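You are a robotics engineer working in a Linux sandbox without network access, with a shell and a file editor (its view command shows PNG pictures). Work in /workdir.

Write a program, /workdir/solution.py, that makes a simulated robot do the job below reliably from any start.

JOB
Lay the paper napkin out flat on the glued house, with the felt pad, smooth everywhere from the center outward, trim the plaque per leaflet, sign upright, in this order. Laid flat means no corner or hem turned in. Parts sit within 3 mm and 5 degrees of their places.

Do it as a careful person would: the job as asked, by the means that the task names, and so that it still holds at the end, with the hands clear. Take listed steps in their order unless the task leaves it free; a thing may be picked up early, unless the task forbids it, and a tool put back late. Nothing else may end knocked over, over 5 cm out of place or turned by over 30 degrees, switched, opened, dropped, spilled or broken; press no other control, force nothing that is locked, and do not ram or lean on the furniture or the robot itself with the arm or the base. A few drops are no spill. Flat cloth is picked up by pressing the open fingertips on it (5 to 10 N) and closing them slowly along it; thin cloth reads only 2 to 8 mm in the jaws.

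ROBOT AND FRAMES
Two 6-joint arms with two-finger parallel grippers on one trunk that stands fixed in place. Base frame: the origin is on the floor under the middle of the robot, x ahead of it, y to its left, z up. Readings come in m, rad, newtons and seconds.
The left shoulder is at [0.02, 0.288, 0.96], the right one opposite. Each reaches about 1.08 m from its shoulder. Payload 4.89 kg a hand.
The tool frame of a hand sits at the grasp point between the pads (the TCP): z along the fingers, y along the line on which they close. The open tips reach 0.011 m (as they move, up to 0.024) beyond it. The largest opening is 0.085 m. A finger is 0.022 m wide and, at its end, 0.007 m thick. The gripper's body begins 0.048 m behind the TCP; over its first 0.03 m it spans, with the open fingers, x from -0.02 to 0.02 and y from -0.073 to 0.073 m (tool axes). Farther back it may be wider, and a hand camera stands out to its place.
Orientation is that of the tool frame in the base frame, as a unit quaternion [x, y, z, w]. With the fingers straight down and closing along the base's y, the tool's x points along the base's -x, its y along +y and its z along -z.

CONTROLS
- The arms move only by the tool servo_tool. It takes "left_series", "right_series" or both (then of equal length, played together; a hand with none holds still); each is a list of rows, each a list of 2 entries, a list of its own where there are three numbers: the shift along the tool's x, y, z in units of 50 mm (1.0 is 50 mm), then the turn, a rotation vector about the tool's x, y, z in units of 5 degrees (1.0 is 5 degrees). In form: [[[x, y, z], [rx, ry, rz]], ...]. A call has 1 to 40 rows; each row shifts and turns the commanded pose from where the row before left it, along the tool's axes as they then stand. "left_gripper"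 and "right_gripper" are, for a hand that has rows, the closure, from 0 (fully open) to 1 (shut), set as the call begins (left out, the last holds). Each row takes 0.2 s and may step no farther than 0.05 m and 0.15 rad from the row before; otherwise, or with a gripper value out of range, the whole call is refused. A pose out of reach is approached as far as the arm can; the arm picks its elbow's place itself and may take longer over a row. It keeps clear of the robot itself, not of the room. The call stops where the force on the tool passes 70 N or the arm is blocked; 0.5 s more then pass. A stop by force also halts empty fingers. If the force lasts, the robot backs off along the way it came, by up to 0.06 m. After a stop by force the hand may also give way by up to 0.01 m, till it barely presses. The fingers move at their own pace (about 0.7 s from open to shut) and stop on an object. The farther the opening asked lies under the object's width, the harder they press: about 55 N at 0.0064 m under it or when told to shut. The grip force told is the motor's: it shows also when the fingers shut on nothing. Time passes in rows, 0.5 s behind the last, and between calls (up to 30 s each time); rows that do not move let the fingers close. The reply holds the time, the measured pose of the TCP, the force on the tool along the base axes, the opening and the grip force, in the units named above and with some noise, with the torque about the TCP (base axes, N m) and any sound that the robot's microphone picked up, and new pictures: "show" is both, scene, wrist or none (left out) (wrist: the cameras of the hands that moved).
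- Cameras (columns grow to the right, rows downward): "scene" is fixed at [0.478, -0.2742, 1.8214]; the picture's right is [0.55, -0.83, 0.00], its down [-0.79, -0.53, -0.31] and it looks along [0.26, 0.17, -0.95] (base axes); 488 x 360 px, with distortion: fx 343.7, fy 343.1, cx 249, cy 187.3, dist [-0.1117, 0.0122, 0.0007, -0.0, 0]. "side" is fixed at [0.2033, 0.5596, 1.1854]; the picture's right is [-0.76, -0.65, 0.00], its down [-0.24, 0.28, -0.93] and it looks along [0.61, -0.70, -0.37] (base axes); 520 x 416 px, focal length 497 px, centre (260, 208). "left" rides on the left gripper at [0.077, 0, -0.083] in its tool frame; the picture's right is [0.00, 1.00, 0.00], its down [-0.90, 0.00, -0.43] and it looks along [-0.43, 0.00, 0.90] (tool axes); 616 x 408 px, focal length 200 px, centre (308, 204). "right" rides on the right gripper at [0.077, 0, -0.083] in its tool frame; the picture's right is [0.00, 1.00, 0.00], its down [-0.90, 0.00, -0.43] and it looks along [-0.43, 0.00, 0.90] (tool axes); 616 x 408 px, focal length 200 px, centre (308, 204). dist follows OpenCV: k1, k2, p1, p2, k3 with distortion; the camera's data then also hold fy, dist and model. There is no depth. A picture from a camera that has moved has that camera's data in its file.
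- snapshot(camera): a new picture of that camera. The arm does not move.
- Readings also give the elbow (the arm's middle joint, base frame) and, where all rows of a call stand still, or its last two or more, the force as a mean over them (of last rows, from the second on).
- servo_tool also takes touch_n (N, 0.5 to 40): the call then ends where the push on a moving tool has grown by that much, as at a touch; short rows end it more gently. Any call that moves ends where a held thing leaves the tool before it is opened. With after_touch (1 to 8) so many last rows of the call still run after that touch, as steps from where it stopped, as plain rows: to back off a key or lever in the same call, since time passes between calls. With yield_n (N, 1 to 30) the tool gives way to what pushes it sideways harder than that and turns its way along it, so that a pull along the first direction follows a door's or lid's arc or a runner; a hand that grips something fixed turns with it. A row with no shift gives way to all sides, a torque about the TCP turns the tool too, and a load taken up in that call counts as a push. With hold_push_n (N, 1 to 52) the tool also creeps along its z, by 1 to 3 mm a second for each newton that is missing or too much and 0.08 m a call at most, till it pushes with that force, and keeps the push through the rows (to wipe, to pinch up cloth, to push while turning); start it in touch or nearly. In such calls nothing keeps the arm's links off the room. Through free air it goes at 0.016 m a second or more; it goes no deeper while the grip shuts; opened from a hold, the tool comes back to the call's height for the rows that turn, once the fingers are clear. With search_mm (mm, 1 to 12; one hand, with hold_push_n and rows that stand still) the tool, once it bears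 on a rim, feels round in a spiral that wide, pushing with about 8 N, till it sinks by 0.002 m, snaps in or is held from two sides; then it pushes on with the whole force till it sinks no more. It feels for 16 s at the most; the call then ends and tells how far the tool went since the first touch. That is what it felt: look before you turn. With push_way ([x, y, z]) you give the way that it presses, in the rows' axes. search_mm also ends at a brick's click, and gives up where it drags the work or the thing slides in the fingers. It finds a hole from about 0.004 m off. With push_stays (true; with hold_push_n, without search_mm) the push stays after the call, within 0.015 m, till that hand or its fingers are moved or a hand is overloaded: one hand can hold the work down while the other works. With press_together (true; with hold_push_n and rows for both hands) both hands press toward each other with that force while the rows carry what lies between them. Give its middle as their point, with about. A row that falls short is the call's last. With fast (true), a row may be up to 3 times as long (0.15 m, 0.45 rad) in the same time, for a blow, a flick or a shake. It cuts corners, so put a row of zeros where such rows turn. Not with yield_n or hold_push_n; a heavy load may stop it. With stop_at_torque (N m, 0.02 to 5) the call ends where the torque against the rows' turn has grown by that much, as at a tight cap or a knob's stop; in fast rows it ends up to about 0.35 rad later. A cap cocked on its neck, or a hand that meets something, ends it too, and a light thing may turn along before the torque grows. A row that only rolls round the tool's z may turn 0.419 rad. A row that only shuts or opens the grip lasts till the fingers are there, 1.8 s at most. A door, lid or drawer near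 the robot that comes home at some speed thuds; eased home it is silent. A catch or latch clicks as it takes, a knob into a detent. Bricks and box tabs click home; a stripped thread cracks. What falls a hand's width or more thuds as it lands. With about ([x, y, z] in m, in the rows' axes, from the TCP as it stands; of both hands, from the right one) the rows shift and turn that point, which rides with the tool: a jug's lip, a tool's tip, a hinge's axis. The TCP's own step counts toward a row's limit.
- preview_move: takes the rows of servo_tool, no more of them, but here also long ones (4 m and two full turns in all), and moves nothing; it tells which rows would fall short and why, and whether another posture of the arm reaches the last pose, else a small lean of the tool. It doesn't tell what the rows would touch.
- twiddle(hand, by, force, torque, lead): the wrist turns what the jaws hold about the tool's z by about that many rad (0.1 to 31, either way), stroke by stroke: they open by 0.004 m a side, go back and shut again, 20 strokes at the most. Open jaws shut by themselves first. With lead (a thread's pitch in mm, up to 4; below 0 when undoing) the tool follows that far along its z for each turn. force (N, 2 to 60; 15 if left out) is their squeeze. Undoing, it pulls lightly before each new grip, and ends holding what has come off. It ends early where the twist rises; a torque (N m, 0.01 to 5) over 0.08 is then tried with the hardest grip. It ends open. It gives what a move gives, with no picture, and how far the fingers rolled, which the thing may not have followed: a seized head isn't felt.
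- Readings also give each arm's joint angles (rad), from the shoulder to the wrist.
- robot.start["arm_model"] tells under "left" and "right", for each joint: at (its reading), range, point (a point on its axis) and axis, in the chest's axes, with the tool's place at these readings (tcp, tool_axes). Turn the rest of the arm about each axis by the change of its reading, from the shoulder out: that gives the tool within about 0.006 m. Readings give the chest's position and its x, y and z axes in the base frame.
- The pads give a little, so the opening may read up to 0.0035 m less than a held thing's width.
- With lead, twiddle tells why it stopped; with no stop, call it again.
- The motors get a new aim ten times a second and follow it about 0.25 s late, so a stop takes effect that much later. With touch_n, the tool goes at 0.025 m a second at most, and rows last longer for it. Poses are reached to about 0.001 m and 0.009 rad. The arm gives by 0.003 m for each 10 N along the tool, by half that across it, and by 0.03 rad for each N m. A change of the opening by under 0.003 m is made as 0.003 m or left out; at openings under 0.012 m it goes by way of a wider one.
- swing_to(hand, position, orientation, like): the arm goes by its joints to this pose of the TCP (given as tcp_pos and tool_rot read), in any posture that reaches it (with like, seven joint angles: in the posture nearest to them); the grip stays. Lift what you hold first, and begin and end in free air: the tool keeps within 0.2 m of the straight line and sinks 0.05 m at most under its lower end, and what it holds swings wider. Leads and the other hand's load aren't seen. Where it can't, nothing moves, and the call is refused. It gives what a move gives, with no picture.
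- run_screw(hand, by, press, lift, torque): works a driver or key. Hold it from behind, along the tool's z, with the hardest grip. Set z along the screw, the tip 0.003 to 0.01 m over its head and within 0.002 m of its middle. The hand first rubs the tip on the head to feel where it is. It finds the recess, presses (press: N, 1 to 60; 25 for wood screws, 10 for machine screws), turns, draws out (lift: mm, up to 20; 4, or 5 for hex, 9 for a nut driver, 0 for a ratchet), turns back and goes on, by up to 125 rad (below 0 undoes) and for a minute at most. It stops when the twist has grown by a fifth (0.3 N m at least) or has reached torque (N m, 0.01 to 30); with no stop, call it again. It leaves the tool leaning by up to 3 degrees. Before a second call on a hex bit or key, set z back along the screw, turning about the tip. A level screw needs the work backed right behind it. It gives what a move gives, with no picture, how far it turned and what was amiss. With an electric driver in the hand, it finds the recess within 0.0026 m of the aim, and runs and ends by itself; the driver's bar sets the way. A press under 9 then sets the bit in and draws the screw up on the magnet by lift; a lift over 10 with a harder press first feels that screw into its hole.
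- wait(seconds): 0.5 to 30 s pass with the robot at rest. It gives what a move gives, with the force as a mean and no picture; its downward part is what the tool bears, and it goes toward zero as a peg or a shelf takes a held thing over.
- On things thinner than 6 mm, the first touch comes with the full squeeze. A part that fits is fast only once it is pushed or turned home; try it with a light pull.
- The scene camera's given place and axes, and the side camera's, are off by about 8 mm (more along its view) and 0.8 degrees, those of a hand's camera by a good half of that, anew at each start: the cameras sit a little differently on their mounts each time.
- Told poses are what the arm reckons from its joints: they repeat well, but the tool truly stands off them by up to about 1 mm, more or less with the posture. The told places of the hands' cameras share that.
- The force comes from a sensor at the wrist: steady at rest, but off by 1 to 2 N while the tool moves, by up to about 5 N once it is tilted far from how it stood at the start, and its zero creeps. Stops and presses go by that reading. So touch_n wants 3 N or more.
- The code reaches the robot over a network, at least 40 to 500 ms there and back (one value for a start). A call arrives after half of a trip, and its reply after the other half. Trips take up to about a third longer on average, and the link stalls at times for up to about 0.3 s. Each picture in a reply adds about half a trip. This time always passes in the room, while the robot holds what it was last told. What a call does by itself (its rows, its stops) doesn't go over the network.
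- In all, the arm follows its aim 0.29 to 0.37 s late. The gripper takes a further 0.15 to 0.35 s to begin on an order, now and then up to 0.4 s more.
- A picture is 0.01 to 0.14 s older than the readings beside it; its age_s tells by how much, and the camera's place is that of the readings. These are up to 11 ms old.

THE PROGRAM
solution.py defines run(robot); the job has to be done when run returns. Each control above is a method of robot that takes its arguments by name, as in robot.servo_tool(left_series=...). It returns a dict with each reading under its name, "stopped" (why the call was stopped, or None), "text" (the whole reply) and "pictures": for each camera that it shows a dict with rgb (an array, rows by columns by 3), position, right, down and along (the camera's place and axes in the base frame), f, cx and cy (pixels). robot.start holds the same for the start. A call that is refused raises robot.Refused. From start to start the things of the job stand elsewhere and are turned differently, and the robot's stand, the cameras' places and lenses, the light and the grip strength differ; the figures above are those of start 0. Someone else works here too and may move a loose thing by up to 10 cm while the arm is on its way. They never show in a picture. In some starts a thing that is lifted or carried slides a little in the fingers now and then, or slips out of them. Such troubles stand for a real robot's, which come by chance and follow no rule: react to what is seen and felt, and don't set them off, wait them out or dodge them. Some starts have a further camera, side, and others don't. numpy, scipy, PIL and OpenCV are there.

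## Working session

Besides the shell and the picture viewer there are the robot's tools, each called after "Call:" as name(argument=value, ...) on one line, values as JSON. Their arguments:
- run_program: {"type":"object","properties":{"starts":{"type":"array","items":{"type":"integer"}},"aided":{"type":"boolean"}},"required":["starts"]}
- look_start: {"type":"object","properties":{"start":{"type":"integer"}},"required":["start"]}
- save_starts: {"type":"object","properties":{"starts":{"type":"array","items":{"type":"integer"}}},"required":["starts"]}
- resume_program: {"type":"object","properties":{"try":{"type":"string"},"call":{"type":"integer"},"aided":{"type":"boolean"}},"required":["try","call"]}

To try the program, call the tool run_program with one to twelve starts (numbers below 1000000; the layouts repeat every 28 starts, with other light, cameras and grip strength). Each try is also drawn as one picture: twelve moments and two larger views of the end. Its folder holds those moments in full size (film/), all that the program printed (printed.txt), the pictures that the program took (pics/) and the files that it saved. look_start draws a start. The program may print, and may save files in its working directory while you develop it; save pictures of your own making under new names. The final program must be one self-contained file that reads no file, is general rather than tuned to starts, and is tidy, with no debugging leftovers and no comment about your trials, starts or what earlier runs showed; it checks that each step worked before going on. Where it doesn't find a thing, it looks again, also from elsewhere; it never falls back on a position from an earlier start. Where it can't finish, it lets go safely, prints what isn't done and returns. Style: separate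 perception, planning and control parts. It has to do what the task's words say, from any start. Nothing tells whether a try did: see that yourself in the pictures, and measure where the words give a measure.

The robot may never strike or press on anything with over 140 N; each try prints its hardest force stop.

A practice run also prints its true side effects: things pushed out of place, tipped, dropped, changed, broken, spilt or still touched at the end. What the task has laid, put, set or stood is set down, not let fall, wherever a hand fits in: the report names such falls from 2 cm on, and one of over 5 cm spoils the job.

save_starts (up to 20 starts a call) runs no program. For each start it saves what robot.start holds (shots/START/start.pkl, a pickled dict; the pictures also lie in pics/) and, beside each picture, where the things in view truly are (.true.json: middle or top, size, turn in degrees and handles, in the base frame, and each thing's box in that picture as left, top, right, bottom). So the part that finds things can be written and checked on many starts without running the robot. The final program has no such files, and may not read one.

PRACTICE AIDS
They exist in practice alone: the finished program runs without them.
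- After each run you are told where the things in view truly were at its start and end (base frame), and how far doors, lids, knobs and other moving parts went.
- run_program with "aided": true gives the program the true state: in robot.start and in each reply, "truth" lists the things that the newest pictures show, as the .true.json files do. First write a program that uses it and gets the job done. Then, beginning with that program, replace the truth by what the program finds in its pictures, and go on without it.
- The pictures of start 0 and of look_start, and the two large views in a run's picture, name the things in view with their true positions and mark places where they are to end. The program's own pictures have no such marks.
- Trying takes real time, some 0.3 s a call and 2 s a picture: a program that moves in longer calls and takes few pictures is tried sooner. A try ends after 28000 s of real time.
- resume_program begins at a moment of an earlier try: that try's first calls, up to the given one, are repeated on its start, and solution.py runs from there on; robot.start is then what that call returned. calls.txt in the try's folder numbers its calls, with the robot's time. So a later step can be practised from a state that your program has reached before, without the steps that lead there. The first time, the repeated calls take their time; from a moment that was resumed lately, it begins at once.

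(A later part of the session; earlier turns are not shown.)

```bash
cd /workdir; cat src/d_kin.py src/e_plan.py | cut -c1-220 | head -330
```

```text
# ======================================================================================
# Planning
# ======================================================================================

class Kinematics:
    """One arm in closed form: a waist, two long links in a plane, and a three-joint wrist."""

    def __init__(self, model, chest):
        points = np.array(model["point"]) + chest
        axes = np.array(model["axis"])
        tool = pose_of(np.array(model["tcp"]) + chest, np.array(model["tool_axes"]).T)
        self.shoulder = np.array([*points[0, :2], points[1, 2]])
        self.links = [np.linalg.norm(np.cross(points[j] - points[i], axes[1]))
                      for i, j in ((1, 3), (3, 4))]
        self.sideways = (points[6] - self.shoulder) @ axes[1]
        self.wrist_link = abs((points[6] - points[5]) @ axes[5])
        self.tool_length = (tool[:3, 3] - points[5]) @ tool[:3, 2]
        self.roll_limit = np.degrees(model["range"][6][1])

    def _wrist(self, position, pointing):
        """The wrist's centre, the axis of the long links' joints, and the axis between them."""
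        centre = position - self.tool_length * pointing
        x, y = centre[:2] - self.shoulder[:2]
        waist = np.arctan2(y, x) - np.arcsin(np.clip(self.sideways / np.hypot(x, y), -1, 1))
        hinge = np.array([-np.sin(waist), np.cos(waist), 0.0])
        return centre, hinge, unit(np.cross(pointing, hinge))

    def joints(self, pose):
        """The centres of the three wrist joints, from the tool inward."""
        centre, hinge, ahead = self._wrist(pose[:3, 3], pose[:3, 2])
        middle = centre - self.wrist_link * ahead
        return np.array([centre, middle, middle - self.sideways * hinge])

    def spare_reach(self, pose):
        return sum(self.links) - np.linalg.norm(self.joints(pose)[2] - self.shoulder)

    def roll(self, pose):
        """The last joint's angle from the middle of its range."""
        ahead = self._wrist(pose[:3, 3], pose[:3, 2])[2]
        return np.degrees(np.arctan2(ahead @ pose[:3, 1], -ahead @ pose[:3, 0]))

    def reaches(self, pose, spare=12 * MM):
        return self.spare_reach(pose) > spare and abs(self.roll(pose)) < self.roll_limit - 5

    def between(self, start, end, share):
        """A pose on the straight way from start to end that keeps the last joint in its range."""
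        position = start[:3, 3] + share * (end[:3, 3] - start[:3, 3])
        pointing = unit(start[:3, 2] + share * (end[:3, 2] - start[:3, 2]))
        roll = self.roll(start) + share * (self.roll(end) - self.roll(start))
        ahead = self._wrist(position, pointing)[2]
        x = -turned(np.radians(roll) * pointing) @ ahead
        return pose_of(position, np.column_stack([x, np.cross(pointing, x), pointing]))


@dataclass(eq=False)
class Thing:
    """A loose thing, where it was last seen, and where it was first picked up."""
    shape: Shape
    pose: np.ndarray
    origin: np.ndarray = None
    upset: bool = False  # it has fallen, and may lie in any way
    misses: int = 0      # how often the fingers have been stopped on their way down beside it

    @property
    def rest(self):
        """The one of its shape's rests that it lies nearest to."""
        return max(self.shape.rests, key=lambda rest: rest[2, :3] @ self.pose[2, :3])

    @property
    def toppled(self):
        return tilt_of(self.rest) > 45

    @property
    def among_pegs(self):
        return abs(transform(self.pose, self.shape.corners)[:, 2].min() - TABLE - BOARD_TOP) < 10 * MM

    @contextmanager
    def supposed(self, pose):
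        """Plans as if it had another pose."""
        true_pose, self.pose = self.pose, pose
        yield
        self.pose = true_pose


@dataclass
class Bench:
    """What is known to be on the table."""
    plaque: dict          # its pose, as each hand has measured it
    loose: list
    clutter: np.ndarray   # points on top of other things
    inland: np.ndarray    # points of the table well away from its edges and from those things
    fitted: list = field(default_factory=list)  # the places that are filled
    drawn: np.ndarray = field(default_factory=lambda: np.zeros(2))  # how far the plaque has gone

    @property
    def assembly(self):
        """The plaque and what has been put on it, as (shape, place on the plaque)."""
        return [(BOARD, np.eye(4)), (HOUSE, np.eye(4)), *((place.shape, place.pose) for place in self.fitted)]

    def move_plaque(self, side, pose):
        """Takes over a hand's new measurement of the plaque for both hands."""
        self.drawn = self.drawn + (pose - self.plaque[side])[:2, 3]
        motion = pose @ inverse(self.plaque[side])
        self.plaque = {hand: motion @ old for hand, old in self.plaque.items()}

    def things(self, shape):
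        return [thing for thing in self.loose if thing.shape is shape]

    def solids(self, side="left", but=None):
        """The plaque's pieces and then the loose things, as (shape, pose)."""
        return ([(shape, self.plaque[side] @ place) for shape, place in self.assembly]
                + [(thing.shape, thing.pose) for thing in self.loose if thing is not but])

    def tops(self, side="left", but=None):
        return np.vstack([shape.upper_side(pose) for shape, pose in self.solids(side, but)])

    def floor_at(self, point):
        """The height of the table, the board or the house, whichever is uppermost at a point."""
        spot = transform(inverse(self.plaque["left"]), [point])[:, :2]
        return TABLE + max(shape.height * (outline_distance(shape.outline, spot)[0] < 0)
                           for shape in (BOARD, HOUSE))


LEANS = (0, -8, 8, -16, 16, -24, 24, -32, -40)
HOVER = 40 * MM
RELEASE = 7 * MM    # by which the fingers open to let go
PASSING = 120 * MM  # the height at which a thing goes from hand to hand
STANDOFF = 90 * MM  # from which a hand comes to it there
MAX_DRAW = 43 * MM  # the plaque is moved no farther than this
SPREAD = 68 * MM  # of the fingers that hold the napkin down
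SWIVEL = 50 * MM  # and of those that turn it on the table
GATHER = 19 * MM  # the width of napkin that a pinch gathers
TWIST = 4         # by which the napkin turns as it is gathered
HANG = 160 * MM   # the height at which it hangs free
DRAG = polygon((-114, 120), (-114, 105), (-29, 18), (-4, 8))  # the pinch's way: along, above
PARKED = {"left": pose_of((0.48, 0.50, 1.10), hand_down(0)),
          "right": pose_of((0.48, -0.44, 1.10), hand_down(0))}


def gaps(boxes, pose, points, within=30 * MM):
    """How far the points that are near lie outside boxes given in the axes of a pose."""
    local = transform(inverse(pose), points)
    low, high = boxes[:, 0].min(0) - within, boxes[:, 1].max(0) + within
    local = local[((local > low) & (local < high)).all(1)]
    outside = np.maximum(boxes[:, None, 0] - local, local - boxes[:, None, 1])
    apart = np.linalg.norm(np.maximum(outside, 0), axis=2) + np.minimum(outside.max(2), 0)
    return np.append(apart.min(0), within)


def on_fingertips(spot, yaw, lean, opening):
    """The pose of a hand whose fingertips stand on a spot, on their lower edge if it leans."""
    axes = hand_down(yaw, lean)
    return pose_of(spot - axes @ [11 * MM * np.sign(lean), 0, tip_reach(opening)], axes)


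def camera_at(position, yaw, lean):
    """The pose of a hand that puts its camera in a position."""
    axes = hand_down(yaw, lean)
    return pose_of(np.array(position) - axes @ CAMERA, axes)


def viewpoint(arm, target, height, yaw=0.0, lean=0.0):
    """A pose in an arm's reach, leaning about as asked, from which its camera looks on a point."""
    for change in sorted(range(-40, 45, 5), key=abs):
        ahead = turned(np.radians(yaw) * UP)[:, 0] * np.tan(np.radians(lean + change + 8))
        pose = camera_at(target + height * (UP - ahead), yaw, lean + change)
        if arm.reaches(pose):
            return pose
    return None


@dataclass(eq=False)
class Grasp:
    """A hand's hold on a thing."""
    side: str
    thing: Thing
    grip: Grip
    tool: np.ndarray   # the tool's pose in the thing's axes
    width: float       # of the fingers as they hold it
    opening: float     # and as they come and go
    cost: float = 0.0
    up: np.ndarray = field(default_factory=UP.copy)  # in the thing's axes
    light: bool = False  # the pad is held loosely and borne on at its rim, so that the felt lies flat

    def over(self, pose, height):
        """The pose of the hand on its way down to the thing in a pose."""
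        return pose @ pose_of(height * self.up) @ self.tool


@dataclass
class Aim:
    """Somewhere to bring a thing."""
    pose: np.ndarray
    hands: tuple = HANDS
    cost: float = 0.0
    light: bool = False  # whether it takes a light grasp


def aims_at(shape, pose, **options):
    return [Aim(pose @ turn, **options) for turn in shape.turns]


def grasps_of(thing, side, rest=np.eye(4)):
    """The ways in which a hand may take a thing in a rest. Upright ones that see well cost least."""
    shape, lowest = thing.shape, (PEG_HEIGHT / MM + 1.5) * thing.among_pegs
    if tilt_of(rest) < 45:
        flips = (0, 180) if shape.symmetry % 2 else (0,)
        ways = [*itertools.product(GRIPS[shape], flips, LEANS, shape.turns),
                *((RIM_GRIP, 0, 0, turn) for turn in shape.turns if shape is PAD and not lowest)]
    else:
        length = np.ptp(transform(rest, shape.corners)[:, 0]) / MM
        grips = [Grip(share * length, shape.base / MM / 2, 0, shape.height / MM, 3)
                 for share in (-0.3, -0.15, 0, 0.15, 0.3)]
        ways = itertools.product(grips, (0, 180), LEANS, [inverse(rest)])
    for grip, flip, lean, frame in ways:
        width = grip.width * MM
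        tool = on_fingertips(max(grip.tips, lowest) * MM * UP, grip.yaw + flip, lean, width)
        middle = transform(tool, (tip_reach(width) - 8 * MM) * UP)
        tool = frame @ shifted(tool, (np.array([grip.x, grip.y, 0]) * MM - middle) * (1 - UP))
        spot = abs(transform(inverse(tool), shape.sides))
        if ((spot[:, 0] < 13 * MM) & (spot[:, 1] > width / 2 + 2.5 * MM)).any():
            continue
        cost = grip.cost + (lean / 20) ** 2 + (lean > 0) * lean / 25 + abs(lean) / 40
        for play, extra in ((20 * MM, 0.0), (11 * MM, 0.5)):
            yield Grasp(side, thing, grip, tool, width, min(width + play, 84 * MM), cost + extra,
                        frame[:3, 2], light=grip is RIM_GRIP)


@lru_cache(maxsize=None)
def hand_skin(opening):
    return np.vstack([box_points(box, 9 * MM) for box in hand_boxes(opening)])


def hands_apart(first, second):
    """Whether two hands on one thing keep clear of each other, also as they come and go."""
    if distance(backed(first.tool, 0.1), backed(second.tool, 0.1)) < 0.14:
        return False
    boxes, skin = hand_boxes(second.opening), hand_skin(first.width + RELEASE)
    return all(gaps(boxes, inverse(backed(first.tool, a)) @ backed(second.tool, b), skin, 6 * MM).min() > 5 * MM
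               for a, b in ((0, 0), (0, 20 * MM), (20 * MM, 0), (0, 45 * MM), (45 * MM, 0)))


class Planner:
    """Chooses grasps, stopovers and routes that are in reach and keep the hands clear."""

    def __init__(self, bench, kinematics):
        self.bench, self.kinematics = bench, kinematics

    def strain(self, grasp, pose, tops):
        """The cost of holding the thing in a pose and of coming down to it; a tight way costs much."""
        arm, boxes, tool = self.kinematics[grasp.side], hand_boxes(grasp.opening), pose @ grasp.tool
        if not arm.reaches(raised(tool, HOVER), 1 * MM):
            return np.inf
        if (level_distance(tool, PARKED[other_hand(grasp.side)]) < 0.22
                or transform(tool, hand_skin(grasp.opening))[:, 2].min() < TABLE - 3 * MM):
            return np.inf
        tips = transform(tool, np.array([[-11 * MM, 0, 0], [11 * MM, 0, 0]]) + tip_reach(grasp.width) * UP)
        tops = tops[tops[:, 2] > tips[:, 2].min() - 1.5 * MM]
        crowding = 0.0
        for height in (0, 12 * MM, 25 * MM):
            known, other = (gaps(boxes, grasp.over(pose, height), points)
                            for points in (tops, self.bench.clutter))
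            if known.min() < -1 * MM:
                return np.inf
            crowding = max(crowding, (ramp(known, 8 * MM, 0) ** 2).sum() / 12 + 8 * (known.min() < 1.5 * MM)
                           + (ramp(other, 12 * MM, 0) ** 2).sum() / 4)
        stretched = not grasp.light and arm.spare_reach(raised(tool, HOVER)) < 9 * MM
        return crowding + 8 * stretched + np.interp(abs(arm.roll(tool)), [0, 150, 170], [0, 0.1, 1.1])

    def best_aim(self, grasp, aims, tops=None):
        """The cost and the aim that suit a grasp best."""
        tops = self.bench.tops(grasp.side, grasp.thing) if tops is None else tops
        options = [(aim.cost + self.strain(grasp, aim.pose, tops), aim) for aim in aims
                   if grasp.side in aim.hands and (grasp.light or not aim.light)]
        return min(options, key=lambda option: option[0], default=(np.inf, None))

    def transfer(self, thing, aims, limit=np.inf):
        """The cost of the cheapest way to an aim in one grasp, and that grasp if there is one."""
        best = (limit, None)
        for side in HANDS if aims else ():
            tops = self.bench.tops(side, thing)
            for grasp in sorted(grasps_of(thing, side), key=lambda grasp: grasp.cost):
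                if grasp.cost >= best[0]:
                    break
                cost = grasp.cost + self.strain(grasp, thing.pose, tops)
                if cost < best[0]:
                    cost += self.best_aim(grasp, aims, tops)[0]
                if cost < best[0]:
                    best = (cost, grasp)
        return best

    def free_spots(self, thing, count=3):
        """Roomy spots on the table that are near to both arms."""
        spots = self.bench.inland[::7]
        taken = cKDTree(np.vstack([self.bench.tops(but=thing), self.bench.clutter])[:, :2])
        room = taken.query(spots)[0] - thing.shape.radius
        remoteness = np.max([np.linalg.norm(spots - arm.shoulder[:2], axis=1)
                             for arm in self.kinematics.values()], axis=0)
        costs = (3 * ramp(room, 35 * MM, 0) + 9 * (room < 8 * MM)
                 + 10 * np.maximum(remoteness - 0.85, 0))
        for _ in range(count):
            spot = spots[costs.argmin()]
            yield spot
            costs[np.linalg.norm(spots - spot, axis=1) < 0.1] = np.inf

    def resting_places(self, thing, rest=np.eye(4)):
        """Aims on free parts of the table, turned in every way."""
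        return [Aim(upright(*spot, TABLE, yaw) @ rest)
                for spot in self.free_spots(thing) for yaw in range(0, 360, 45)]

    def stopovers(self, thing, aims):
        """Aims on the table from which the thing can be brought on to one of the given aims."""
        found = []
        for place in self.resting_places(thing):
            with thing.supposed(place.pose):
                cost, grasp = self.transfer(thing, aims, limit=12.0)
            if grasp:
                found.append(replace(place, cost=cost))
        return found

    def liftings(self, thing):
        """All grasps that can take a thing as it lies, each after its cost."""
        tops = {side: self.bench.tops(side, thing) for side in HANDS}
        options = [(grasp.cost + self.strain(grasp, thing.pose, tops[side]), grasp)
                   for side in HANDS for grasp in grasps_of(thing, side, thing.rest)]
        return [option for option in options if option[0] < np.inf]

    def handover(self, thing, liftings):
        """For a toppled thing: one of the liftings, the other hand's grasp and its pose as it is passed."""
```

```bash
cd /workdir; cat src/d_kin.py src/e_plan.py | cut -c1-220 | tail -n +331; cat src/f_arm.py | cut -c1-200
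```

```text
        seconds = {side: list(grasps_of(thing, other_hand(side)))[::2] for side in HANDS}
        pairs = [(cost + second.cost, first, second) for cost, first in liftings
                 for second in seconds[first.side] if not second.light]
        spots = [*self.free_spots(thing), *((0.72, y) for y in (0.2, -0.2, 0))]
        for _, first, second in sorted(pairs, key=lambda pair: pair[0])[:3000]:
            for spot in spots if hands_apart(first, second) else ():
                pose = self.meeting(first, second, spot)
                if pose is not None:
                    return first, second, pose
        return None

    def meeting(self, first, second, spot):
        """The thing's pose above a spot with both hands on it, each leaning to its own side, or None."""
        left, right = (grasp.tool for grasp in sorted((first, second), key=lambda grasp: grasp.side))
        across, up = unit(right[:3, 2] - left[:3, 2]), -unit(right[:3, 2] + left[:3, 2])
        axes = np.array([np.cross(across, up), across, up])
        pose = pose_of(np.append(spot, TABLE + PASSING) - axes @ (left + right)[:3, 3] / 2, axes)
        points = np.vstack([self.bench.tops(but=first.thing), self.bench.clutter])
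        for grasp, length in itertools.product((first, second), (0, STANDOFF)):
            tool = backed(pose @ grasp.tool, length)
            if (not self.kinematics[grasp.side].reaches(tool)
                    or gaps(hand_boxes(grasp.opening), tool, points).min() < 10 * MM):
                return None
        return pose

    def drag(self, thing):
        """A hand, its poses and its opening that slide a hemmed-in thing along its length to more room."""
        low, high = np.percentile(transform(thing.rest, thing.shape.corners), (0, 100), axis=0)
        size = high - low
        body = thing.pose @ inverse(thing.rest) @ pose_of(low + size / 2)
        along, top = body[:3, size[:2].argmax()] * (1 - UP), transform(body, size / 2 * UP)
        others = np.vstack([self.bench.tops(but=thing), self.bench.clutter])
        others = at_height(others[others[:, 2] > top[2] - size[2] + 4 * MM, :2], body[2, 3])
        core, opening, options = np.array([[3 * MM - size / 2, size / 2 - 3 * MM]]), size.max() / 3, []
        for way in (along, -along):
            effort = 0.0
            for shift in np.arange(1, 11)[:, None] * 15 * MM * way:
                effort += 0.3 + 8 * (gaps(core, shifted(body, shift), others).min() < 0)
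                if effort > 20 or np.linalg.norm(self.bench.inland - (top + shift)[:2], axis=1).min() > 35 * MM:
                    break
                with thing.supposed(shifted(thing.pose, shift)):
                    options.append((effort + min([99, *(cost for cost, _ in self.liftings(thing))]), shift))
        for _, shift in sorted(options, key=lambda option: option[0]):
            for side, yaw in itertools.product(HANDS, (90, -90)):
                poses = [on_fingertips(spot, heading(along) + yaw, 0, opening) for spot in (top, top + shift)]
                if all(self.kinematics[side].reaches(raised(pose, HOVER), 1 * MM) for pose in poses):
                    return side, poses, opening
        raise Trouble(f"there is no way to take the {thing.shape.name}")

    def route(self, side, start, goal, opening, grasp=None):
        """Poses that lead up, across and down, no higher than is needed to keep clear."""
        arm = self.kinematics[side]
        points = np.vstack([self.bench.tops(side, grasp and grasp.thing), self.bench.clutter])
        bodies = [(hand_boxes(opening), np.eye(4))]
        if grasp:
            corners = grasp.thing.shape.corners
            load = np.array([[corners.min(0) * (1 - UP), corners.max(0) + 0.1 * UP]])
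            bodies.append((load, inverse(grasp.tool)))
        count = int(distance(start, goal) / 0.012 + abs(arm.roll(goal) - arm.roll(start)) / 8) + 2
        best = (-np.inf, [goal])
        for height in min(start[2, 3], goal[2, 3]) + np.arange(0, 0.2, 0.015):
            up, over = (raised(end, max(height - end[2, 3], 0)) for end in (start, goal))
            if min(arm.spare_reach(up), arm.spare_reach(over)) < -4 * MM:
                break
            gap = min(gaps(boxes, arm.between(up, over, share) @ place, points).min()
                      for share in np.linspace(0, 1, count) for boxes, place in bodies)
            if gap > best[0] + 1 * MM:
                best = (gap, [up, over, goal])
            if gap > 12 * MM:
                break
        return best[1]

    def way_in(self, place):
        """A pose on the plaque just beside a place that keeps a part off its neighbours as it comes down."""
        rims = np.vstack([transform(pose, other.top) for other, pose in self.bench.assembly[1:]])
        rims = transform(inverse(place.pose), rims)[:, :2]
        rims = rims[outline_distance(place.shape.outline, rims) < 12 * MM]

        def room(shift):
            apart = outline_distance(place.shape.outline, rims - shift @ place.pose[:2, :2])
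            return np.append(apart, 7 * MM).min() - 0.2 * np.linalg.norm(shift)
        return upright(*max(Area.around(np.zeros(2), 4 * MM, 2 * MM).spots, key=room)) @ place.pose

    def plaque_shift(self):
        """The least shift of the plaque that lets upright hands smooth all of the house, or None."""
        plan = Smoothing(self.bench, self.kinematics)
        shifts = Area((-0.06, -0.06), (0, 0.06), 2 * MM).spots
        lengths, spare = np.linalg.norm(shifts, axis=1), np.inf
        for side, arm in self.kinematics.items():
            for spot in (plan.CENTRE, *plan.rim(side)):
                out = (plan.pad_at(side, spot)[:3, 3] - arm.shoulder)[:2]
                nearer = np.linalg.norm(out) - np.linalg.norm(out + shifts, axis=1)
                spare = np.minimum(spare, plan.spare_reach(side, spot) + nearer)
        others = np.vstack([self.bench.clutter, *(transform(thing.pose, thing.shape.top)
                                                  for thing in self.bench.loose)])
        rim = transform(self.bench.plaque["left"], along_outline(BOARD.outline, 3 * MM) @ np.eye(2, 3))
        room = cKDTree(others[:, :2]).query(rim[:, :2] + shifts[:, None], distance_upper_bound=0.03)[0].min(1)
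        stay = lengths.argmin()
        costs = lengths + 20 * np.maximum(6 * MM - spare, 0) + 0.4 * np.maximum(22 * MM - room, 0)
        barred = ((room < min(9 * MM, room[stay]))
                  | (np.linalg.norm(shifts + self.bench.drawn, axis=1) > MAX_DRAW))
        best = np.where(barred, np.inf, costs).argmin()
        if spare[stay] > 1 * MM or barred[best] or spare[best] < spare[stay] + 3 * MM:
            return None
        return np.append(shifts[best], 0)

    def pull(self, shift):
        """A hand, and its pose where its shut fingers meet the far side of the house for a shift."""
        away, boxes = -unit(shift), hand_boxes(0)
        for lean, side in itertools.product(range(0, 44, 4), HANDS):
            plaque = self.bench.plaque[side]
            house = transform(plaque, HOUSE.top)
            pose = on_fingertips(plaque[:3, 3] + (BOARD_TOP + PEG_HEIGHT + 3 * MM) * UP,
                                 heading(away), lean, 0)
            while gaps(boxes, pose, house).min() < 0:
                pose = shifted(pose, away * MM)
            if self.kinematics[side].reaches(shifted(pose, 12 * MM * away + HOVER * UP), 4 * MM):
                return side, pose
        raise Trouble("the plaque is out of reach")

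    def swivel(self, napkin):
        """A hand, and its poses that slide the napkin to where there is room and turn it as the house is."""
        for _, way in sorted(self.turning_ways(napkin), key=lambda option: option[0]):
            for side, yaw in itertools.product(HANDS, (90, -90, 0, 180)):
                arm = self.kinematics[side]
                poses = [pose @ on_fingertips(np.zeros(3), yaw, 0, SWIVEL) for pose in way]
                if (all(arm.reaches(raised(pose, HOVER)) for pose in poses)
                        and abs(np.diff([arm.roll(pose) for pose in poses])).max() < 100):
                    note("swivel", side, yaw, [(pose - way[0])[:2, 3] / MM for pose in way[1:3]], "cost %.0f" % (_ / MM))
                    return side, poses
        raise Trouble("the napkin is out of reach")

    def turning_ways(self, napkin):
        """Ways for the napkin's centre, two slides and a turn each, with their costs."""
        start = napkin.pose @ upright(*Smoothing.CENTRE)
        turn = yaw_of(inverse(start) @ self.bench.plaque["left"])
        rim = at_height(along_outline(GABLE, 12 * MM) - Smoothing.CENTRE, 0)
        others = cKDTree(np.vstack([self.bench.tops(but=napkin), self.bench.clutter])[:, :2])
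        inland = cKDTree(self.bench.inland)

        def brushing(steps):
            points = np.vstack([transform(start @ upright(x, y, 0, yaw), rim) for x, y, yaw in steps])[:, :2]
            room = np.minimum(others.query(points, distance_upper_bound=0.02)[0], 0.06 - inland.query(points)[0])
            return 0.02 * (ramp(room, 11 * MM, 0) ** 2).sum()

        for x, y in Area.around(np.zeros(2), 132 * MM, 12 * MM).spots:
            end = np.array([x, y, 0])
            slides = [(np.linalg.norm([via, end - via], axis=1).sum()
                       + brushing([*np.linspace(0, via, 7)[1:], *np.linspace(via, end, 7)[1:]]), via)
                      for via in (end * (1, 0, 0), end * (0, 1, 0), end / 2)]
            cost, via = min(slides, key=lambda slide: slide[0])
            for angle in (turn, turn - 360 * np.sign(turn)):
                steps = np.linspace(end, (x, y, angle), 25)
                yield (cost + brushing(steps) + 0.4 * MM * abs(angle),
                       [start @ upright(x, y, 0, yaw) for x, y, yaw in ((0, 0, 0), via, *steps[::6])])

    def pinch(self, napkin):
        """The grasp for the napkin, and the poses of the hand that draw it onto the house."""
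        tips, options = tip_reach(GATHER) * UP, []
        for side, skew, lean in itertools.product(HANDS, (0, -8, 8, 180), range(-24, 25, 2)):
            tool = upright(0, PINCH.y * MM) @ pose_of(tips, hand_down(PINCH.yaw + skew))
            axes = hand_down(PINCH.yaw + skew - TWIST, lean)
            hand = pose_of(11 * MM * abs(axes[2, 0]) * UP - axes @ tips, axes)
            way = [self.bench.plaque[side] @ upright(2 * MM, (PINCH.y - 1) * MM + y, HOUSE_TOP + z) @ hand
                   for y, z in DRAG]
            arm = self.kinematics[side]
            if (arm.reaches(napkin.pose @ tool, 6 * MM) and arm.reaches(way[-1], 6 * MM)
                    and arm.reaches(way[0], -np.inf)):
                cost = abs(lean) + (side == "right") + 20 * bool(skew)
                options.append((Grasp(side, napkin, PINCH, tool, PINCH.width * MM, GATHER, cost), way))
        if not options:
            raise Trouble("the napkin or the house is out of reach")
        grasp, way = min(options, key=lambda option: option[0].cost)
        lifted = raised(napkin.pose @ grasp.tool, TABLE + HANG - napkin.pose[2, 3])
        return grasp, [self.within_reach(grasp.side, pose, tips) for pose in (lifted, *way)]

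    def within_reach(self, side, pose, pivot):
        """The pose, leaning away from the shoulder about a point of the tool as far as need be."""
        arm, pivot = self.kinematics[side], transform(pose, pivot)
        for lean in range(40):
            swing = leaning(pivot - arm.shoulder, lean)
            leant = pose_of(pivot - swing @ pivot, swing) @ pose
            if arm.spare_reach(leant) > 6 * MM:
                break
        return leant


class Smoothing:
    """Where the pad goes on the house. Each hand rubs the half on its side while the other holds."""
    CENTRE = np.array([0, -12]) * MM
    RIM = mirrored((43, -71), (43, 18), (0, 66))  # as far as the middle of the pad goes

    def __init__(self, bench, kinematics):
        self.bench, self.kinematics = bench, kinematics
        self.yaw = 90 * round(-yaw_of(bench.plaque["left"]) / 90)

    def toward(self, side):
        """The direction on the house that points to the side of a hand."""
        return upright(yaw=self.yaw)[:2, 1] * (1 if side == "left" else -1)

    def pad_at(self, side, spot):
        return self.bench.plaque[side] @ upright(*spot, HOUSE_TOP + NAPKIN.height, self.yaw)

    def spare_reach(self, side, spot):
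        tool = on_fingertips(RIM_GRIP.tips * MM * UP, RIM_GRIP.yaw, 0, RIM_GRIP.width * MM)
        return self.kinematics[side].spare_reach(self.pad_at(side, spot) @ tool)

    def dabs(self, side):
        """A hand's spots in rings round the centre that pat the napkin down, the innermost first.

        The left hand goes first and takes all that it reaches.
        """
        ends = along_outline(self.RIM, 50 * MM) - self.CENTRE
        spots = self.CENTRE + sorted([0 * ends[0], *0.5 * ends, *0.92 * ends], key=np.linalg.norm)
        return [self.in_reach(side, spot) for spot in spots
                if (side == "left") == (self.spare_reach("left", spot) > min(1 * MM, self.spare_reach("right", spot)))]

    def rim(self, side):
        """A hand's share of the rim, the spots that lie straight away from the holder first."""
        outward, ends = self.toward(side), []
        for end in along_outline(self.RIM, 30 * MM):
            aside = (end - self.CENTRE) @ outward
            nearer = self.spare_reach(side, end) > self.spare_reach(other_hand(side), end)
            if aside > 10 * MM or (aside >= -10 * MM and nearer):
                ends.append(end + max(6 * MM - aside, 0) * outward)
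        return sorted(ends, key=lambda end: -unit(end - self.CENTRE) @ outward)

    def strokes(self, side):
        """The ends of a hand's strokes from the centre."""
        return [self.in_reach(side, end) for end in self.rim(side)]

    def in_reach(self, side, spot):
        """The spot, or the first on the way from it to the centre that a hand reaches."""
        way = np.linspace(spot, self.CENTRE, 60)
        return next((spot for spot in way if self.spare_reach(side, spot) > 1 * MM), self.CENTRE)

    def aims(self, side):
        return aims_at(PAD, self.pad_at(side, self.CENTRE), hands=(side,), light=True)

    def nudging(self, side):
        """The pose of an upright hand with its fingertips spread across the house at its centre."""
        poses = [self.bench.plaque[side] @ on_fingertips(np.append(self.CENTRE, HOUSE_TOP), yaw, 0, SPREAD)
                 for yaw in (90, -90)]
        return min(poses, key=lambda pose: abs(self.kinematics[side].roll(pose)))

    def holding(self, side, centre):
        """The pose and the opening of a hand that lies low on its side, its fingertips on the napkin.

        They stand well inside the napkin's border, as told by where its centre lies.
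        """
        outward = self.toward(side)
        along, opening = ((0, -14 * MM), SPREAD) if abs(outward[0]) > 0.5 else ((0, 0), 44 * MM)
        spot = np.append(centre + along + 38 * MM * outward, HOUSE_TOP)
        return self.bench.plaque[side] @ on_fingertips(spot, heading(outward), -62, opening), opening
# ======================================================================================
# Control
# ======================================================================================

ROW_TIME = 0.2
STILL = [[0, 0, 0], [0, 0, 0]]


class Link:
    """The robot and its newest readings."""

    def __init__(self, robot):
        self.robot = robot
        self.readings = dict(robot.start)

    def servo(self, **arguments):
        try:
            reply = self.robot.servo_tool(**arguments)
        except self.robot.Refused as refusal:
            raise Trouble(f"a move was refused: {refusal}") from refusal
        self.readings.update(reply)
        return reply["stopped"] or ""


class Arm:
    """Moves one hand and takes pictures with its camera."""

    def __init__(self, link, side):
        start = link.robot.start
        self.link, self.side = link, side
        self.kinematics = Kinematics(start["arm_model"][side], np.array(start["chest position"]))
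        self.eye = Eye(inverse(self.pose) @ camera_pose(start["pictures"][side]))
        self.grasp = None

    def reading(self, name):
        return self.link.readings[f"{self.side}_{name}"]

    @property
    def pose(self):
        rotation = Rotation.from_quat(self.reading("tool_rot")).as_matrix()
        return pose_of(self.reading("tcp_pos"), rotation)

    @property
    def opening(self):
        return self.reading("width")

    @property
    def squeeze(self):
        return self.reading("finger_force")

    @property
    def holds(self):
        """Whether the fingers still press on something as wide as what they took."""
        width = self.grasp.width
        if self.grasp.light:
            return self.squeeze > 0.8 or self.opening > width - 0.25 * MM
        return max(width - 6 * MM, 0.8 * MM) < self.opening < width + 6 * MM

    @property
    def holds_lightly(self):
        return self.opening < self.grasp.width + 0.8 * MM and self.squeeze < 9

    @property
    def load(self):
        """What is in the hand, as a list of (shape, pose)."""
        return [(self.grasp.thing.shape, self.pose @ inverse(self.grasp.tool))] if self.grasp else []

    def look(self):
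        picture = self.link.robot.snapshot(camera=self.side)["pictures"][self.side]
        return View(picture, self.eye, self.opening)

    def rows_to(self, goal, speed, turn=0.14):
        """Rows that lead straight to a pose; none turns by more than so many radians."""
        start = self.pose
        for count in itertools.count(int(distance(start, goal) / speed / ROW_TIME) + 1):
            poses = [self.kinematics.between(start, goal, k / count) for k in range(1, count + 1)]
            steps = [inverse(a) @ b for a, b in zip([start, *poses], poses)]
            if max(np.linalg.norm(turn_of(step)) for step in steps) < min(turn, 0.06 + 0.6 * speed):
                return [[list(step[:3, 3] / 0.05), list(np.degrees(turn_of(step)) / 5)] for step in steps]

    def play(self, rows, opening=None, **options):
        """Runs the rows and tells whether they ended at a touch."""
        if opening is not None:
            options[self.side + "_gripper"] = float(np.clip(1 - opening / FULL_OPENING, 0, 1))
        for first in range(0, len(rows), 40):
            stopped = self.link.servo(**{self.side + "_series": rows[first:first + 40]}, **options)
            if self.grasp and not self.holds:
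                raise Slipped(f"the {self.grasp.thing.shape.name} slipped from the {self.side} hand")
            if "left the tool" in stopped:
                return False
            if stopped and not {"touch_n", "search_mm"} & set(options):
                raise Trouble(f"the {self.side} arm was stopped: {stopped}")
            if stopped:
                return True
        return False

    def move(self, goal, speed=0.2, opening=None, within=3 * MM):
        """Goes straight to a pose, and corrects what is left of the way if that is too much."""
        for attempt in range(3):
            there = distance(self.pose, goal) < within and angle_between(self.pose, goal) < 500 * within
            if there and (attempt or opening is None):
                return
            self.play(self.rows_to(goal, speed) + [STILL], opening)
        if distance(self.pose, goal) > 10 * MM:
            raise Trouble(f"the {self.side} arm doesn't get where it is sent")

    def rise(self, height, speed=0.08):
        self.move(raised(self.pose, height), speed)

    def set_opening(self, opening):
        """Opens or shuts the fingers; they are told again if they were halted on their way."""
        for _ in range(4):
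            self.play([STILL] * 5, opening)
            if not self.link.readings["stopped"]:
                break

    def close_gently(self, width):
        """Shuts the fingers on a thing of that width with about 2 N; tells whether that worked.

        Fingertips that catch on a wider foot are brought a little higher.
        """
        asked = width - 0.8 * MM
        for _ in range(6):
            self.set_opening(asked)
            note("gentle", "%.2f" % (asked / MM), self.opening, self.squeeze)
            caught = self.opening > width + 0.3 * MM
            if not caught and 1.0 < self.squeeze < 3.2:
                return True
            asked += 0 if caught else 0.08 * MM * np.sign(self.squeeze - 2.0)
            self.set_opening(asked + 6 * MM)
            if caught:
                self.play(self.rows_to(raised(self.pose, 1 * MM), 0.01))
        return False

    def feel_to(self, goal, force, speed=0.01):
        """Goes slowly toward a pose and tells whether something was touched on the way."""
        return self.play(self.rows_to(goal, speed), touch_n=force)

    def press(self, force, seconds, **options):
        """Presses straight down."""
        self.press_along(force, [STILL] * round(seconds / ROW_TIME), **options)

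    def press_along(self, force, rows, **options):
        self.play(rows, hold_push_n=force, push_way=list(-self.pose[2, :3]), **options)
```

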